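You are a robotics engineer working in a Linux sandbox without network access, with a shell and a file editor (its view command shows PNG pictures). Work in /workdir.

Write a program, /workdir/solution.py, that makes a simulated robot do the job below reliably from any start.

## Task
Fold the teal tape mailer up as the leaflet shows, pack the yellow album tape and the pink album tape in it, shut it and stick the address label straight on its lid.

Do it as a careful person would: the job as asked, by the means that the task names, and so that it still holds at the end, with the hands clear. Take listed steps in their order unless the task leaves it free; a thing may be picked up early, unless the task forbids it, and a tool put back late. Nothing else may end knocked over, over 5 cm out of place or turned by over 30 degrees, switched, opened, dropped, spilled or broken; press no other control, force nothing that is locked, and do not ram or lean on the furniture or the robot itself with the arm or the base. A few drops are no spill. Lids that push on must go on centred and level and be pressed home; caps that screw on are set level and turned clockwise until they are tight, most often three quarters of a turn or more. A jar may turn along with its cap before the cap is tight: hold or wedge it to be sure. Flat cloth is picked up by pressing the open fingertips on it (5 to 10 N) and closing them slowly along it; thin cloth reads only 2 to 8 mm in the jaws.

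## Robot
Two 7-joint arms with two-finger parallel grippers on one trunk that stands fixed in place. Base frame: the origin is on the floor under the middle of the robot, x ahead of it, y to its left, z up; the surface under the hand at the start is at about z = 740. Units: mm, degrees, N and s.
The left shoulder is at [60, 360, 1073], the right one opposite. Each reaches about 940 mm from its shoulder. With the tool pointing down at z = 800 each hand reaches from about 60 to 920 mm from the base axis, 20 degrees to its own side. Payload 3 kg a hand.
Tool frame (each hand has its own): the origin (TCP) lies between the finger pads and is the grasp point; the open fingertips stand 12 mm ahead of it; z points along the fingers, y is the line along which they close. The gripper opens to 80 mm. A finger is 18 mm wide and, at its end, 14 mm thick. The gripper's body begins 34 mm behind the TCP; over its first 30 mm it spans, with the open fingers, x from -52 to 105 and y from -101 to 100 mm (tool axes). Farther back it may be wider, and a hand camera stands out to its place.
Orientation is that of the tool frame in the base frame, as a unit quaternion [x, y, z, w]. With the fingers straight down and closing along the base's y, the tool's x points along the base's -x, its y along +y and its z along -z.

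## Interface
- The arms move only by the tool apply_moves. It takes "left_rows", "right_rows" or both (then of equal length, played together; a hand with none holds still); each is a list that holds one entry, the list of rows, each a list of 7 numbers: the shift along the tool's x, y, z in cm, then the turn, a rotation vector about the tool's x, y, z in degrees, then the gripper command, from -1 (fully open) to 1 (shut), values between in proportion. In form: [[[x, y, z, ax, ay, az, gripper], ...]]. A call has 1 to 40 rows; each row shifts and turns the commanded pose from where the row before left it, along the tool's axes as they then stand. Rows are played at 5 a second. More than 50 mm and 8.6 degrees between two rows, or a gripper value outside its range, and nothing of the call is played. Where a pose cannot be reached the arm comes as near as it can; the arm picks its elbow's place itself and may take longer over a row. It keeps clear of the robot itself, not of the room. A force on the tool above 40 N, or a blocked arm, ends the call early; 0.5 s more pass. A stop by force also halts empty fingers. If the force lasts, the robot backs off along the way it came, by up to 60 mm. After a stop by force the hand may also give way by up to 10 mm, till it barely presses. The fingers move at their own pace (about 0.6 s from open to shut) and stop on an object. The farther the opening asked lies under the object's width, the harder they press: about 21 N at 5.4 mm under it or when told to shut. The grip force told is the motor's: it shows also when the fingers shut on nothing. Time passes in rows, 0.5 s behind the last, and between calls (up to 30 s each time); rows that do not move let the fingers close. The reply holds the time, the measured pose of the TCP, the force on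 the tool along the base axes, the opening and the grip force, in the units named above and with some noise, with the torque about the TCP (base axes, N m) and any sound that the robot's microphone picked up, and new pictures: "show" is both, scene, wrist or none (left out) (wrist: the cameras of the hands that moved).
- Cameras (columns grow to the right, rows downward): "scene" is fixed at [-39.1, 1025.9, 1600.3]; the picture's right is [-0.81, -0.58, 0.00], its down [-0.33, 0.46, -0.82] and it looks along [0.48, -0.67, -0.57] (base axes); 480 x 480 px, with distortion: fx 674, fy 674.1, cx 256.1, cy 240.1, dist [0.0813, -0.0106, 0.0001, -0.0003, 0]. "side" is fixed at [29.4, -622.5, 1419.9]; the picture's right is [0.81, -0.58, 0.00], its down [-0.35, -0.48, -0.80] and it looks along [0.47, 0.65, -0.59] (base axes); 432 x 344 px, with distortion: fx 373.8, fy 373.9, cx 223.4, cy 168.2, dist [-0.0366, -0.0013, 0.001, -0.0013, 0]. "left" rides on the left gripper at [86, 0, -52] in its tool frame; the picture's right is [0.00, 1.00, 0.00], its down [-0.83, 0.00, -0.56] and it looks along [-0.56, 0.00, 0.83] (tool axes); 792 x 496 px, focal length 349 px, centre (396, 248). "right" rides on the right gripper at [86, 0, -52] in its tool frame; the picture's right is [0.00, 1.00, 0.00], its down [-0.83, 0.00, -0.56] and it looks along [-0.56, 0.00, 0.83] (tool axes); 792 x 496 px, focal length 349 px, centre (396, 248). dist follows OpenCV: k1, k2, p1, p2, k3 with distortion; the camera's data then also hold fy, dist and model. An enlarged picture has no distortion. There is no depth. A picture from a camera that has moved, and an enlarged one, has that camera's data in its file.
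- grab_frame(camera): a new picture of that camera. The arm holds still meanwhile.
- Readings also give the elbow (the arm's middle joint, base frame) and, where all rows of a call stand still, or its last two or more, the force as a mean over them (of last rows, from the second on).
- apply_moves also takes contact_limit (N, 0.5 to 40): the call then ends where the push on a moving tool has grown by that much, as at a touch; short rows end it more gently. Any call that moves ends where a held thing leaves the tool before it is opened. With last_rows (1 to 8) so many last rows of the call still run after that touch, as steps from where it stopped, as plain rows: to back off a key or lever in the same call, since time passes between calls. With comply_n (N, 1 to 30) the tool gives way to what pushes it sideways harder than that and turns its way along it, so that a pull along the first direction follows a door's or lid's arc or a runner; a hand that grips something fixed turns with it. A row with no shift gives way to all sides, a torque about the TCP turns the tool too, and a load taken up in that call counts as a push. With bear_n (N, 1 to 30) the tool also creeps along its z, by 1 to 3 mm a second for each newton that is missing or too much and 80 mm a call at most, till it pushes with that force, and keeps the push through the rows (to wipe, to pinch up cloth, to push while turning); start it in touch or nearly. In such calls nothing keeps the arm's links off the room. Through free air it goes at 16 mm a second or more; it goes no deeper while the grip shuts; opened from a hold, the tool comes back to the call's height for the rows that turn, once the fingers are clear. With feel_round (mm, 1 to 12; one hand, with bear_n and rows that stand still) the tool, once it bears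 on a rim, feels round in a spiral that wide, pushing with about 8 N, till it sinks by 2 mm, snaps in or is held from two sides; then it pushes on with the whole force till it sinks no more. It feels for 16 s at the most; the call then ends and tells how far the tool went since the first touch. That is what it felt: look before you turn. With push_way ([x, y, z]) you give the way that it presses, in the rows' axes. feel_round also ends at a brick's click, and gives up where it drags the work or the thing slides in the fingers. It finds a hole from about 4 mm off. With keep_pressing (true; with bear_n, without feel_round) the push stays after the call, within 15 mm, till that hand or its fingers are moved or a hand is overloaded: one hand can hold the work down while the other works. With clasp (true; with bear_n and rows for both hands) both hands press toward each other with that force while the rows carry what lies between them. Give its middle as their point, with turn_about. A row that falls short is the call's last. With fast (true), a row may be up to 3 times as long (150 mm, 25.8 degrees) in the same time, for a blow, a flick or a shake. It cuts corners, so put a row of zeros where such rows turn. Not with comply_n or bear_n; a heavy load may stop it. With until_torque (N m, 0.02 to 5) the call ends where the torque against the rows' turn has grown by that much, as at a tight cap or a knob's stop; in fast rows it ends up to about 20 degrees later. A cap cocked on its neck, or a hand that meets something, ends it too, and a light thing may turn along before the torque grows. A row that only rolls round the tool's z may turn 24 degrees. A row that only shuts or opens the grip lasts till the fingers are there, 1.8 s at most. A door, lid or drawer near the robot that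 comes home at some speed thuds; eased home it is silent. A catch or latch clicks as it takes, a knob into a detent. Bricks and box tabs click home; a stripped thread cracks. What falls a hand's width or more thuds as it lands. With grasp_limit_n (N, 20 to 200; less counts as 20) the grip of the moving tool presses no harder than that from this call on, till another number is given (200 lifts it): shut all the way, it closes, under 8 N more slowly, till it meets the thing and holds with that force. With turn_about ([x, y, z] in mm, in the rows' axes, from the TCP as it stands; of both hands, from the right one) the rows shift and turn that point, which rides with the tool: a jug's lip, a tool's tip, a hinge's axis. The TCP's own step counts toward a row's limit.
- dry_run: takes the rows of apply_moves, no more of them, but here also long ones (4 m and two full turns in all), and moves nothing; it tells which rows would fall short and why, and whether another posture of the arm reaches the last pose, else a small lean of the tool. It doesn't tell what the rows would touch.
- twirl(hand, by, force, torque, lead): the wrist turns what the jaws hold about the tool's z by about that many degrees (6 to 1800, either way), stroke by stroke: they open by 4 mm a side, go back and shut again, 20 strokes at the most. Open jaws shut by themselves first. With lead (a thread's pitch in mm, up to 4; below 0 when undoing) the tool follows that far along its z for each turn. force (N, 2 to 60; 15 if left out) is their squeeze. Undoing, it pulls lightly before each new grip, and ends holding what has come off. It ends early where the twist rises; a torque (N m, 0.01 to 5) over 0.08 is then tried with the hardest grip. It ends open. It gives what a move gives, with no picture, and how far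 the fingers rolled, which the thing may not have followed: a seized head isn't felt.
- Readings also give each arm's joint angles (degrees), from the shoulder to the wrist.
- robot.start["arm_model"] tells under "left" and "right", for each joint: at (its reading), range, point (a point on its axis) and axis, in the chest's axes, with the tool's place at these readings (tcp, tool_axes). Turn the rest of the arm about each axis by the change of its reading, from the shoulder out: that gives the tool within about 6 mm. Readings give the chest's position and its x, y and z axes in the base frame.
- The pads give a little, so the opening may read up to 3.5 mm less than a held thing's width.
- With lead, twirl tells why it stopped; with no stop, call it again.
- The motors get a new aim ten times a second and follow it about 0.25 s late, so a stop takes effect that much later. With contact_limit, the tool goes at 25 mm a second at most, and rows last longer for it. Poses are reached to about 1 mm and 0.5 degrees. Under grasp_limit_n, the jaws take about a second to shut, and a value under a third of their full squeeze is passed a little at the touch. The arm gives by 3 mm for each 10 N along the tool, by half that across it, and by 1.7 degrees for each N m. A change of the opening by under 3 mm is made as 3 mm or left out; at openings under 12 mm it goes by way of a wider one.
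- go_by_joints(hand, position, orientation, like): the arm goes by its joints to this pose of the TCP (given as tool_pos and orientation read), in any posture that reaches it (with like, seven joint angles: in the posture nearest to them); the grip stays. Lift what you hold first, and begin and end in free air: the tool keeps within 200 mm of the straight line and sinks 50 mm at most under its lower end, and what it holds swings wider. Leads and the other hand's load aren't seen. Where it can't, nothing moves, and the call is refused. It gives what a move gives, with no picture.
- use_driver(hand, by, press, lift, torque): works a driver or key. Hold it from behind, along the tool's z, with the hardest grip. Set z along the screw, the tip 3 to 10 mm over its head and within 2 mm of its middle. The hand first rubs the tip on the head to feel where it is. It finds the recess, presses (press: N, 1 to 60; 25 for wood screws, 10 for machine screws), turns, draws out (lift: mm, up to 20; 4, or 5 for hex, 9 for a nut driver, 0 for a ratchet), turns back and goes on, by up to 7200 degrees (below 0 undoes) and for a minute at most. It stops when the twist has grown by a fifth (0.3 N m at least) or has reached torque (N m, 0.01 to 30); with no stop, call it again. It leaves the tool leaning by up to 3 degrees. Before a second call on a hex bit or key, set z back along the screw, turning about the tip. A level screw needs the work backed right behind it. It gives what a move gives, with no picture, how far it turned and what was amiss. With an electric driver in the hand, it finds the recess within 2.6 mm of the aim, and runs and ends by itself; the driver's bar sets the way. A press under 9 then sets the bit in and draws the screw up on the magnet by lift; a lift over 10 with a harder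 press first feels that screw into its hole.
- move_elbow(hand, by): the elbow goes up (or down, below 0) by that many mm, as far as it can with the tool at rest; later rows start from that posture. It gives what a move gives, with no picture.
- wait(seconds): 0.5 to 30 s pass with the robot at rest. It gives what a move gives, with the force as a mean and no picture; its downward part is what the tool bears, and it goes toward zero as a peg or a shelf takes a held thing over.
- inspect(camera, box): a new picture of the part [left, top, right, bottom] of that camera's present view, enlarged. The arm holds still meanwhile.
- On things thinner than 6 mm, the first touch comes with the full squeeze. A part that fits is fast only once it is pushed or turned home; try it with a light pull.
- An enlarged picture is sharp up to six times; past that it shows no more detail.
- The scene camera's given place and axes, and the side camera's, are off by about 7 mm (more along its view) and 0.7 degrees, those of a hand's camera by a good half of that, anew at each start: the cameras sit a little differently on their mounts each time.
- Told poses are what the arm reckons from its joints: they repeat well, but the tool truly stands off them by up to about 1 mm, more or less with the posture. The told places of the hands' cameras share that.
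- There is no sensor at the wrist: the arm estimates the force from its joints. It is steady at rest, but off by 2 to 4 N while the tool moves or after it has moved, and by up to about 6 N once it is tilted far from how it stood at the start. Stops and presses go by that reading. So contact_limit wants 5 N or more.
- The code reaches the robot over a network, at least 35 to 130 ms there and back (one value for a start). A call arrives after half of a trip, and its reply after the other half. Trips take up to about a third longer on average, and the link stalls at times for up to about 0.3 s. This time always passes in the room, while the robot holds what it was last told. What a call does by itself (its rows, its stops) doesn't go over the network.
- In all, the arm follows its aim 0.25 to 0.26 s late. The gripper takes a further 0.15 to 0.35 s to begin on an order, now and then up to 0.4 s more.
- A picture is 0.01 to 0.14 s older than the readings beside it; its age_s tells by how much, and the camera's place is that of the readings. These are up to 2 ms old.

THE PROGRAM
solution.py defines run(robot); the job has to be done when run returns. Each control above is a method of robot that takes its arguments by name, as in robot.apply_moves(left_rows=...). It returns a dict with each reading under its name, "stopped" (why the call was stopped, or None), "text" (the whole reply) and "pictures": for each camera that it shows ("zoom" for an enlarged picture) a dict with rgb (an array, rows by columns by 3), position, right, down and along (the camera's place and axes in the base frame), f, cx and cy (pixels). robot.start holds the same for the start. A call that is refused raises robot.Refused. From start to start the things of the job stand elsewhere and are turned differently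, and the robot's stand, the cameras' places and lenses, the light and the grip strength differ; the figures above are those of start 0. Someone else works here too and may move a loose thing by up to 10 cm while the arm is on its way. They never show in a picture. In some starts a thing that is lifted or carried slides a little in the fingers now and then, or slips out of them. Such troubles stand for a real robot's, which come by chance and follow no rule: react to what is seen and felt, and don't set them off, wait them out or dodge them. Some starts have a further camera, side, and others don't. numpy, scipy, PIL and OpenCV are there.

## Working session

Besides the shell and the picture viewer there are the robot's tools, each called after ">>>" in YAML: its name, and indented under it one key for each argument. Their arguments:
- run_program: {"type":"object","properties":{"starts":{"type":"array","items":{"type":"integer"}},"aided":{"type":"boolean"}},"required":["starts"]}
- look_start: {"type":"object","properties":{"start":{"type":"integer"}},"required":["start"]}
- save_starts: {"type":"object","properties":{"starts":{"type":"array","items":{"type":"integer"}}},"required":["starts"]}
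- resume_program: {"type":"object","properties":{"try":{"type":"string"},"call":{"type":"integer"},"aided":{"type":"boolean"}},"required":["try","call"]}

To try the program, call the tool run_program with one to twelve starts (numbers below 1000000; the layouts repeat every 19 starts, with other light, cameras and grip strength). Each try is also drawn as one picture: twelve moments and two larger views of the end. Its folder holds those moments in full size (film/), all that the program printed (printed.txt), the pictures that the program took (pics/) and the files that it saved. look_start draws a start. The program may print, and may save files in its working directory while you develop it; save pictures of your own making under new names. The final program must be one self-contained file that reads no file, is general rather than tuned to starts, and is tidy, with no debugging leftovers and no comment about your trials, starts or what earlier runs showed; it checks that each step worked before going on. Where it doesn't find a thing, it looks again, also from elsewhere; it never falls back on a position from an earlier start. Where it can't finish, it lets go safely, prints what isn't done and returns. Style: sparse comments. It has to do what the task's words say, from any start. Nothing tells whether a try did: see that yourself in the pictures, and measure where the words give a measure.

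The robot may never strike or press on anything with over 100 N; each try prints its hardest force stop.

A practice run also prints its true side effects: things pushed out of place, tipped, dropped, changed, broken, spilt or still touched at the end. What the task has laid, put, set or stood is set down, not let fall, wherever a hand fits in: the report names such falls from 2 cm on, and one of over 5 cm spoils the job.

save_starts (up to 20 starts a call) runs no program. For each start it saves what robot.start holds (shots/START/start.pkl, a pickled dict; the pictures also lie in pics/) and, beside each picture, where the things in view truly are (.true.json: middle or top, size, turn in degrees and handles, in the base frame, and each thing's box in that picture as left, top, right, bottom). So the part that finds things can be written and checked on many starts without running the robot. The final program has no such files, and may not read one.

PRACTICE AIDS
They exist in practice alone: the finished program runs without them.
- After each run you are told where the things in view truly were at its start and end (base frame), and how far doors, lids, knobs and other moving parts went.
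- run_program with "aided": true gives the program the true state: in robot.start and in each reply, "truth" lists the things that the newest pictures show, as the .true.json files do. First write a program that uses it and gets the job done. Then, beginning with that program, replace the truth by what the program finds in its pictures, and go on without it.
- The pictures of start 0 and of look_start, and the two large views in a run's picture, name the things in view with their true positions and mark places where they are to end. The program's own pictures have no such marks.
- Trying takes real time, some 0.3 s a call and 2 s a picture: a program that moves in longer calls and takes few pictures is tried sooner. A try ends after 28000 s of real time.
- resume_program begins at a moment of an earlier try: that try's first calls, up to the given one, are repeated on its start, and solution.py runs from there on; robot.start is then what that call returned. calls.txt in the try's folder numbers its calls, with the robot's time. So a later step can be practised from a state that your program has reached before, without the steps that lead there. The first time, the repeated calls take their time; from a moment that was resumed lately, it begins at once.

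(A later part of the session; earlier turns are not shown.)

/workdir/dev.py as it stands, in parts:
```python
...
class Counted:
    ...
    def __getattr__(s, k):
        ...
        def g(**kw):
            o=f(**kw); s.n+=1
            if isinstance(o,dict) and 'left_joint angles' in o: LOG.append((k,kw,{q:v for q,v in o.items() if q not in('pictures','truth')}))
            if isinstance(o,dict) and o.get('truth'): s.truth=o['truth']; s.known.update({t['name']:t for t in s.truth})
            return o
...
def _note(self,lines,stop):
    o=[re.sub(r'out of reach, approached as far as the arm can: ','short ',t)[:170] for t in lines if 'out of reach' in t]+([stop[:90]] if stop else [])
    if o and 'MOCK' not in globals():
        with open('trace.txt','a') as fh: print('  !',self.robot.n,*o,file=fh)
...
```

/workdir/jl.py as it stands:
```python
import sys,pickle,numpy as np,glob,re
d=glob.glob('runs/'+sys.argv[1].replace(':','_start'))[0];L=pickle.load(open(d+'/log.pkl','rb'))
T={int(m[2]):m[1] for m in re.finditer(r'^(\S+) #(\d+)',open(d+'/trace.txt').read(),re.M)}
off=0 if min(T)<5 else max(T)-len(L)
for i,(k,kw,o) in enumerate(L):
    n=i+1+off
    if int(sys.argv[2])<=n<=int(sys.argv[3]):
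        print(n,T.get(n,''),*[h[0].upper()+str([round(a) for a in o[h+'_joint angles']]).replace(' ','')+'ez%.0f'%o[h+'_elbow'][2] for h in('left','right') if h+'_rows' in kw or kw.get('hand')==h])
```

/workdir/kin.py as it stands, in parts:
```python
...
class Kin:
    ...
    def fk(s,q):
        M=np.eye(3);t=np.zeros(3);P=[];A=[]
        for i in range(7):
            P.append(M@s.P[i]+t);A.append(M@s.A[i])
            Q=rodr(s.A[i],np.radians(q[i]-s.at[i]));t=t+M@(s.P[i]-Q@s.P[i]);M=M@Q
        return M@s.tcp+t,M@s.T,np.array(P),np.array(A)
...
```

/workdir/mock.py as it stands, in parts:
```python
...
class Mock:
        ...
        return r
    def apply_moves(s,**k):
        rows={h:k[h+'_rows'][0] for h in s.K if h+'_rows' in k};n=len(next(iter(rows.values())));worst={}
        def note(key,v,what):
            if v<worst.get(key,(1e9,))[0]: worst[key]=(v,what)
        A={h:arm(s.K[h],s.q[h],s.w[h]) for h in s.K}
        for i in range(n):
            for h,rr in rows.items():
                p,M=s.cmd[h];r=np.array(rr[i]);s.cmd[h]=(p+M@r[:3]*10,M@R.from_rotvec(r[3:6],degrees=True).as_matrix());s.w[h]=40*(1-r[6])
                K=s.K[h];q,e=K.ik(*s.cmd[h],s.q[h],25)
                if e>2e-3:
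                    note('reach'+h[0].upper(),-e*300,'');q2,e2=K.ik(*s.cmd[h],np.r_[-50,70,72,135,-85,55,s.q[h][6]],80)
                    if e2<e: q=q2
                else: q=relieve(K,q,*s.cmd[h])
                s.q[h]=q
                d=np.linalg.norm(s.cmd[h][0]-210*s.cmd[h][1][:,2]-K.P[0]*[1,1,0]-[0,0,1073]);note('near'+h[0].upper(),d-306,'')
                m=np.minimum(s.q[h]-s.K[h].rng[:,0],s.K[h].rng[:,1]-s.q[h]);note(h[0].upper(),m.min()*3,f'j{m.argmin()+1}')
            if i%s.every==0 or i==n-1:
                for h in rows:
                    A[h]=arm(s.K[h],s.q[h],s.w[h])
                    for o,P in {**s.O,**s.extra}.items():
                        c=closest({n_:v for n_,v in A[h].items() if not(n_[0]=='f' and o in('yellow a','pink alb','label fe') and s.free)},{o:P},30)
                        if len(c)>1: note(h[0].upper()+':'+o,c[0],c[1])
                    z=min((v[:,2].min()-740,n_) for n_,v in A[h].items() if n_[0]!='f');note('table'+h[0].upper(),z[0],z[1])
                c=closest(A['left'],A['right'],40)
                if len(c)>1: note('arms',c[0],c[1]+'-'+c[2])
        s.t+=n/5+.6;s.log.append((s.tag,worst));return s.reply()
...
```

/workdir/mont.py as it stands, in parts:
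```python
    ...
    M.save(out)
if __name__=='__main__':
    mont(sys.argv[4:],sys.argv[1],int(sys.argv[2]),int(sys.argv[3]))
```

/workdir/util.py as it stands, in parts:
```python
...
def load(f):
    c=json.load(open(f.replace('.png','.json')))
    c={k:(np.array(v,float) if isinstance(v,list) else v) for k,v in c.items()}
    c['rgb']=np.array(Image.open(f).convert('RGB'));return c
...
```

>>> run_program:
  starts: [0,16,14,7]
  aided: true

```text
start 0: the program ran to its end; ended at 382 s after 113 calls; force stops 2, the hardest at 45 N; side effects: order label is still touched; picture: runs/078_start0/film.png
truly, at the start (base frame, mm): teal tape mailer middle [568.0, 45.0, 741.0], turned -91.0 degrees; yellow album tape middle [468.0, -349.0, 783.0], turned -136.0 degrees; teal tape mailer inside top [572.0, 45.0, 743.0], turned -91.0 degrees; pink album tape middle [516.0, -400.0, 783.0], turned -136.0 degrees; address label middle [470.0, 382.0, 815.0], turned -85.0 degrees; teal tape mailer left wall top middle [572.0, 198.0, 741.0], turned to 0.0 degrees (shut 90.0, open 0.0); teal tape mailer left outer wall middle [571.0, 164.0, 741.0], turned to -0.0 degrees (shut 90.0, open 0.0); teal tape mailer left inner wall middle [573.0, 231.0, 741.0], turned to 0.0 degrees (shut 90.0, open 0.0); teal tape mailer left back ear middle [657.0, 153.0, 741.0], turned to 0.0 degrees (shut 90.0, open 0.0); teal tape mailer left front ear middle [485.0, 156.0, 741.0], turned to -0.0 degrees (shut 90.0, open 0.0); tape holder middle [492.0, -375.0, 751.0], turned -136.0 degrees; teal tape mailer left lid wing middle [744.0, 140.0, 741.0], turned to 0.0 degrees (shut 90.0, open 0.0); mailer leaflet middle [766.0, 390.0, 873.0], turned -88.0 degrees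; teal tape mailer back wall middle [656.0, 43.0, 741.0], turned to -0.0 degrees (shut 90.0, open 0.0); label feeder middle [508.0, 385.0, 777.0], turned -85.0 degrees; teal tape mailer front wall middle [482.0, 47.0, 741.0], turned to 0.0 degrees (shut 90.0, open 0.0)
truly, at the end (base frame, mm): teal tape mailer middle [440.0, -46.0, 742.0], turned -90.0 degrees; yellow album tape middle [451.0, -46.0, 752.0], turned -91.0 degrees; teal tape mailer inside top [444.0, -46.0, 743.0], turned -90.0 degrees; pink album tape middle [454.0, -48.0, 769.0], turned -90.0 degrees; address label middle [469.0, -35.0, 818.0], turned 0.0 degrees; teal tape mailer lid middle [441.0, -46.0, 800.0], turned to 91.5 degrees (shut 90.0, open 0.0); teal tape mailer back wall middle [496.0, -46.0, 772.0], turned to 90.9 degrees (shut 90.0, open 0.0); teal tape mailer right wall top middle [440.0, -131.0, 803.0], turned to 78.4 degrees (shut 90.0, open 0.0); teal tape mailer right lid wing middle [441.0, -120.0, 778.0], turned to 97.5 degrees (shut 90.0, open 0.0); teal tape mailer right back ear middle [471.0, -131.0, 770.0], turned to 89.5 degrees (shut 90.0, open 0.0); teal tape mailer right inner wall middle [440.0, -128.0, 774.0], turned to 100.8 degrees (shut 90.0, open 0.0); teal tape mailer right outer wall middle [440.0, -135.0, 772.0], turned to 89.7 degrees (shut 90.0, open 0.0); teal tape mailer tuck flap middle [386.0, -46.0, 771.0], turned to 88.0 degrees (shut 90.0, open 0.0); teal tape mailer front wall middle [383.0, -46.0, 772.0], turned to 89.4 degrees (shut 90.0, open 0.0); teal tape mailer right front ear middle [408.0, -131.0, 771.0], turned to 89.5 degrees (shut 90.0, open 0.0); teal tape mailer left lid wing middle [441.0, 28.0, 778.0], turned to 98.3 degrees (shut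 90.0, open 0.0)
truly, parts that move: teal tape mailer left wall top turns from 90 (shut) to 0 (open) degrees: 0 at the start, 0 to 99 on the way, 87.6 at the end; teal tape mailer left outer wall turns from 90 (shut) to 0 (open) degrees: -0 at the start, -0 to 91.4 on the way, 89.5 at the end; teal tape mailer left inner wall turns from 90 (shut) to 0 (open) degrees: 0 at the start, 0 to 111.8 on the way, 91.7 at the end; teal tape mailer left back ear turns from 90 (shut) to 0 (open) degrees: 0 at the start, 0 to 132.4 on the way, 89.5 at the end; teal tape mailer left front ear turns from 90 (shut) to 0 (open) degrees: -0 at the start, -0.3 to 152.3 on the way, 89.5 at the end; teal tape mailer left lid wing turns from 90 (shut) to 0 (open) degrees: 0 at the start, -6.6 to 169.3 on the way, 98.3 at the end; teal tape mailer back wall turns from 90 (shut) to 0 (open) degrees: -0 at the start, -0 to 136.9 on the way, 90.9 at the end; teal tape mailer front wall turns from 90 (shut) to 0 (open) degrees: 0 at the start, -31.6 to 92.4 on the way, 89.4 at the end
FAILED stopped in row 7 (left hand): the force on the tool passed its limit at 45 N (the readings are from after the stop); the commanded pose is now the measured one
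fail t382 L(31,-20,75.8) F(-2,-1,5) w0.6 R(-10,-270,239.8) F(0,-1,-2) w0.0 box(0,-1,2) y0 t0 lid=92 llw=98 riw=101 rlw=98 rwt=78 tuck=88 ~A(29,10,78)y0t2 ~P(14,-3,29)y-90t180 ~Y(11,-1,12)y-91t180

start 16: the program ran to its end; ended at 354 s after 102 calls; force stops 0; side effects: none; picture: runs/078_start16/film.png
truly, at the start (base frame, mm): teal tape mailer middle [447.0, 59.0, 741.0], turned -82.0 degrees; yellow album tape middle [433.0, -266.0, 783.0], turned 82.0 degrees; teal tape mailer inside top [451.0, 59.0, 743.0], turned -82.0 degrees; pink album tape middle [364.0, -256.0, 783.0], turned 82.0 degrees; address label middle [343.0, 410.0, 815.0], turned -93.0 degrees; teal tape mailer left back ear middle [517.0, 179.0, 741.0], turned to 0.0 degrees (shut 90.0, open 0.0); teal tape mailer left outer wall middle [431.0, 177.0, 741.0], turned to -0.0 degrees (shut 90.0, open 0.0); teal tape mailer left wall top middle [426.0, 210.0, 741.0], turned to 0.0 degrees (shut 90.0, open 0.0); teal tape mailer left inner wall middle [422.0, 243.0, 741.0], turned to 0.0 degrees (shut 90.0, open 0.0); teal tape mailer left lid wing middle [605.0, 181.0, 741.0], turned to 0.0 degrees (shut 90.0, open 0.0); teal tape mailer left front ear middle [347.0, 156.0, 741.0], turned to -0.0 degrees (shut 90.0, open 0.0); teal tape mailer back wall middle [533.0, 70.0, 741.0], turned to -0.0 degrees (shut 90.0, open 0.0); teal tape mailer lid middle [618.0, 82.0, 741.0], turned to -0.0 degrees (shut 90.0, open 0.0); teal tape mailer right inner wall middle [472.0, -126.0, 741.0], turned to 0.0 degrees (shut 90.0, open 0.0); teal tape mailer front wall middle [361.0, 47.0, 741.0], turned to 0.0 degrees (shut 90.0, open 0.0); label feeder middle [380.0, 408.0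, 777.0], turned -93.0 degrees
truly, at the end (base frame, mm): teal tape mailer middle [421.0, 41.0, 741.0], turned -90.0 degrees; yellow album tape middle [433.0, 41.0, 751.0], turned 92.0 degrees; teal tape mailer inside top [425.0, 41.0, 743.0], turned -90.0 degrees; pink album tape middle [434.0, 41.0, 768.0], turned 92.0 degrees; address label middle [343.0, 410.0, 815.0], turned -93.0 degrees; label feeder middle [380.0, 408.0, 777.0], turned -93.0 degrees; tape holder middle [399.0, -261.0, 751.0], turned 82.0 degrees; teal tape mailer right wall top middle [422.0, -45.0, 803.0], turned to 79.3 degrees (shut 90.0, open 0.0); teal tape mailer right outer wall middle [422.0, -48.0, 772.0], turned to 89.6 degrees (shut 90.0, open 0.0); teal tape mailer right inner wall middle [422.0, -41.0, 774.0], turned to 99.9 degrees (shut 90.0, open 0.0); teal tape mailer right front ear middle [390.0, -45.0, 771.0], turned to 89.5 degrees (shut 90.0, open 0.0); teal tape mailer right lid wing middle [422.0, -34.0, 778.0], turned to 97.3 degrees (shut 90.0, open 0.0); teal tape mailer right back ear middle [453.0, -44.0, 770.0], turned to 89.5 degrees (shut 90.0, open 0.0); preamp tube middle [420.0, -457.0, 780.0], turned -90.0 degrees; power tube middle [485.0, -457.0, 794.0], turned -90.0 degrees; mailer leaflet middle [661.0, 434.0, 873.0], turned -87.0 degrees
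truly, parts that move: teal tape mailer left back ear turns from 90 (shut) to 0 (open) degrees: 0 at the start, 0 to 131.7 on the way, 89.5 at the end; teal tape mailer left outer wall turns from 90 (shut) to 0 (open) degrees: -0 at the start, -0 to 92 on the way, 89.5 at the end; teal tape mailer left wall top turns from 90 (shut) to 0 (open) degrees: 0 at the start, 0 to 99.2 on the way, 89.7 at the end; teal tape mailer left inner wall turns from 90 (shut) to 0 (open) degrees: 0 at the start, 0 to 109.3 on the way, 89.6 at the end; teal tape mailer left lid wing turns from 90 (shut) to 0 (open) degrees: 0 at the start, -7 to 167.8 on the way, 96.9 at the end; teal tape mailer left front ear turns from 90 (shut) to 0 (open) degrees: -0 at the start, -0.8 to 151 on the way, 89.5 at the end; teal tape mailer back wall turns from 90 (shut) to 0 (open) degrees: -0 at the start, -0 to 136.5 on the way, 89.6 at the end; teal tape mailer lid turns from 90 (shut) to 0 (open) degrees: -0 at the start, -5 to 91.5 on the way, 91.5 at the end
FAILED a hand did not get to its place
fail t354 L(-55,371,180.1) F(0,-2,-1) w80.2 R(-9,-270,238.6) F(0,-1,1) w80.2 box(0,2,1) y0 t0 riw=100 rlw=97 rwt=79 ~P(13,2,28)y92t0 ~Y(12,2,11)y92t0

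start 14: the program ran to its end; ended at 232 s after 75 calls; force stops 0; side effects: none; picture: runs/078_start14/film.png
truly, at the start (base frame, mm): teal tape mailer middle [408.0, -47.0, 741.0], turned -116.0 degrees; yellow album tape middle [348.0, -454.0, 783.0], turned -178.0 degrees; teal tape mailer inside top [411.0, -49.0, 743.0], turned -116.0 degrees; pink album tape middle [351.0, -524.0, 783.0], turned -178.0 degrees; address label middle [405.0, 247.0, 815.0], turned -102.0 degrees; pickup leaflet middle [676.0, -470.0, 873.0], turned 90.0 degrees; teal tape mailer left back ear middle [533.0, 13.0, 741.0], turned to 0.0 degrees (shut 90.0, open 0.0); teal tape mailer left lid wing middle [607.0, -35.0, 741.0], turned to 0.0 degrees (shut 90.0, open 0.0); teal tape mailer back wall middle [486.0, -86.0, 741.0], turned to -0.0 degrees (shut 90.0, open 0.0); power tube middle [485.0, -607.0, 794.0], turned -90.0 degrees; teal tape mailer lid middle [563.0, -124.0, 741.0], turned to -0.0 degrees (shut 90.0, open 0.0); teal tape mailer left outer wall middle [460.0, 59.0, 741.0], turned to -0.0 degrees (shut 90.0, open 0.0); teal tape mailer left wall top middle [475.0, 90.0, 741.0], turned to 0.0 degrees (shut 90.0, open 0.0); teal tape mailer left inner wall middle [490.0, 120.0, 741.0], turned to 0.0 degrees (shut 90.0, open 0.0); teal tape mailer tuck flap middle [636.0, -160.0, 741.0], turned to -0.0 degrees (shut 90.0, open 0.0); preamp tube middle [420.0, -607.0, 780.0], turned -90.0 degrees
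truly, at the end (base frame, mm): teal tape mailer middle [420.0, -47.0, 741.0], turned -90.0 degrees; yellow album tape middle [348.0, -454.0, 783.0], turned -178.0 degrees; teal tape mailer inside top [424.0, -47.0, 743.0], turned -90.0 degrees; pink album tape middle [351.0, -524.0, 783.0], turned -178.0 degrees; address label middle [405.0, 247.0, 815.0], turned -102.0 degrees; teal tape mailer right lid wing middle [481.0, -145.0, 858.0], turned to 8.6 degrees (shut 90.0, open 0.0); teal tape mailer right wall top middle [420.0, -132.0, 803.0], turned to 86.8 degrees (shut 90.0, open 0.0); teal tape mailer right outer wall middle [420.0, -135.0, 772.0], turned to 89.6 degrees (shut 90.0, open 0.0); teal tape mailer right front ear middle [389.0, -132.0, 770.0], turned to 89.5 degrees (shut 90.0, open 0.0); teal tape mailer right inner wall middle [420.0, -128.0, 773.0], turned to 92.6 degrees (shut 90.0, open 0.0); teal tape mailer right back ear middle [452.0, -131.0, 771.0], turned to 89.5 degrees (shut 90.0, open 0.0); teal tape mailer left lid wing middle [483.0, 53.0, 858.0], turned to -1.2 degrees (shut 90.0, open 0.0); teal tape mailer tuck flap middle [493.0, -46.0, 938.0], turned to 1.1 degrees (shut 90.0, open 0.0); teal tape mailer lid middle [483.0, -46.0, 857.0], turned to -6.2 degrees (shut 90.0, open 0.0); label feeder middle [442.0, 239.0, 777.0], turned -102.0 degrees; teal tape mailer front wall middle [363.0, -47.0, 772.0], turned to 90.4 degrees (shut 90.0, open 0.0)
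truly, parts that move: teal tape mailer left back ear turns from 90 (shut) to 0 (open) degrees: 0 at the start, 0 to 132.5 on the way, 89.5 at the end; teal tape mailer left lid wing turns from 90 (shut) to 0 (open) degrees: 0 at the start, -6.4 to 1.4 on the way, -1.2 at the end; teal tape mailer back wall turns from 90 (shut) to 0 (open) degrees: -0 at the start, -0 to 136.8 on the way, 89.3 at the end; teal tape mailer lid turns from 90 (shut) to 0 (open) degrees: -0 at the start, -6.2 to 10 on the way, -6.2 at the end; teal tape mailer left outer wall turns from 90 (shut) to 0 (open) degrees: -0 at the start, -0 to 90.9 on the way, 89.6 at the end; teal tape mailer left wall top turns from 90 (shut) to 0 (open) degrees: 0 at the start, 0 to 99 on the way, 82.4 at the end; teal tape mailer left inner wall turns from 90 (shut) to 0 (open) degrees: 0 at the start, 0 to 119.2 on the way, 96.8 at the end; teal tape mailer tuck flap turns from 90 (shut) to 0 (open) degrees: -0 at the start, -0 to 5.9 on the way, 1.1 at the end
FAILED a hand did not get to its place
fail t232 L(-9,222,239.8) F(1,2,1) w19.9 R(-33,-176,168.5) F(1,-3,2) w16.9 box(-1,-2,1) y0 t0 lid=-6 riw=93 rlw=9 rwt=87

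start 7: the program ran to its end; ended at 369 s after 111 calls; force stops 2, the hardest at 55 N; side effects: tape mailer lid is still touched; tape mailer right side is still touched; tape mailer right roll is still touched; tape mailer flap is still touched; picture: runs/078_start7/film.png
truly, at the start (base frame, mm): teal tape mailer middle [540.0, -81.0, 741.0], turned -89.0 degrees; yellow album tape middle [592.0, -388.0, 783.0], turned 167.0 degrees; teal tape mailer inside top [544.0, -81.0, 743.0], turned -89.0 degrees; pink album tape middle [576.0, -456.0, 783.0], turned 167.0 degrees; address label middle [498.0, 280.0, 815.0], turned -104.0 degrees; teal tape mailer left inner wall middle [536.0, 105.0, 741.0], turned to 0.0 degrees (shut 90.0, open 0.0); teal tape mailer left wall top middle [537.0, 72.0, 741.0], turned to 0.0 degrees (shut 90.0, open 0.0); label feeder middle [535.0, 271.0, 777.0], turned -104.0 degrees; tape holder middle [584.0, -422.0, 751.0], turned 167.0 degrees; teal tape mailer left outer wall middle [537.0, 38.0, 741.0], turned to -0.0 degrees (shut 90.0, open 0.0); teal tape mailer left back ear middle [623.0, 31.0, 741.0], turned to 0.0 degrees (shut 90.0, open 0.0); teal tape mailer left front ear middle [452.0, 27.0, 741.0], turned to -0.0 degrees (shut 90.0, open 0.0); preamp tube middle [570.0, -607.0, 780.0], turned -90.0 degrees; power tube middle [635.0, -607.0, 794.0], turned -90.0 degrees; teal tape mailer right inner wall middle [544.0, -267.0, 741.0], turned to 0.0 degrees (shut 90.0, open 0.0); teal tape mailer left lid wing middle [711.0, 23.0, 741.0], turned to 0.0 degrees (shut 90.0, open 0.0)
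truly, at the end (base frame, mm): teal tape mailer middle [446.0, -28.0, 742.0], turned -72.0 degrees; yellow album tape middle [443.0, -29.0, 752.0], turned -72.0 degrees; teal tape mailer inside top [450.0, -27.0, 743.0], turned -72.0 degrees; pink album tape middle [458.0, -24.0, 768.0], turned -67.0 degrees; address label middle [498.0, 280.0, 815.0], turned -104.0 degrees; teal tape mailer tuck flap middle [432.0, -33.0, 889.0], turned to 92.0 degrees (shut 90.0, open 0.0); teal tape mailer right wall top middle [473.0, -109.0, 802.0], turned to 94.9 degrees (shut 90.0, open 0.0); teal tape mailer lid middle [477.0, -18.0, 852.0], turned to 24.8 degrees (shut 90.0, open 0.0); teal tape mailer right outer wall middle [474.0, -112.0, 772.0], turned to 89.6 degrees (shut 90.0, open 0.0); teal tape mailer right inner wall middle [472.0, -106.0, 772.0], turned to 85.1 degrees (shut 90.0, open 0.0); teal tape mailer right lid wing middle [491.0, -110.0, 846.0], turned to 49.1 degrees (shut 90.0, open 0.0); teal tape mailer right front ear middle [443.0, -119.0, 771.0], turned to 89.5 degrees (shut 90.0, open 0.0); teal tape mailer right back ear middle [502.0, -99.0, 771.0], turned to 89.5 degrees (shut 90.0, open 0.0); teal tape mailer left lid wing middle [433.0, 63.0, 845.0], turned to 53.6 degrees (shut 90.0, open 0.0); teal tape mailer left wall top middle [419.0, 53.0, 802.0], turned to 94.3 degrees (shut 90.0, open 0.0); teal tape mailer back wall middle [499.0, -10.0, 772.0], turned to 90.3 degrees (shut 90.0, open 0.0)
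truly, parts that move: teal tape mailer left inner wall turns from 90 (shut) to 0 (open) degrees: 0 at the start, 0 to 120.1 on the way, 102 at the end; teal tape mailer left wall top turns from 90 (shut) to 0 (open) degrees: 0 at the start, 0 to 95 on the way, 94.3 at the end; teal tape mailer left outer wall turns from 90 (shut) to 0 (open) degrees: -0 at the start, -1.2 to 99.4 on the way, 89.7 at the end; teal tape mailer left back ear turns from 90 (shut) to 0 (open) degrees: 0 at the start, -0.1 to 131.9 on the way, 89.5 at the end; teal tape mailer left front ear turns from 90 (shut) to 0 (open) degrees: -0 at the start, -0 to 141.2 on the way, 89.5 at the end; teal tape mailer right inner wall turns from 90 (shut) to 0 (open) degrees: 0 at the start, 0 to 120 on the way, 85.1 at the end; teal tape mailer left lid wing turns from 90 (shut) to 0 (open) degrees: 0 at the start, 0 to 102.8 on the way, 53.6 at the end; teal tape mailer right front ear turns from 90 (shut) to 0 (open) degrees: -0 at the start, -0.1 to 152.7 on the way, 89.5 at the end
FAILED stopped in row 6 (left hand): the force on the tool passed its limit at 50 N (the readings are from after the stop); the commanded pose is now the measured one
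fail t369 L(-30,27,111.9) F(-1,0,4) w80.0 R(0,-86,59.0) F(-0,-0,3) w80.0 box(-32,17,2) y18 t0 lid=25 llw=54 lwt=94 riw=85 rlw=49 rwt=95 tuck=92 ~P(-20,21,28)y-67t180 ~Y(-35,16,12)y-72t180
```

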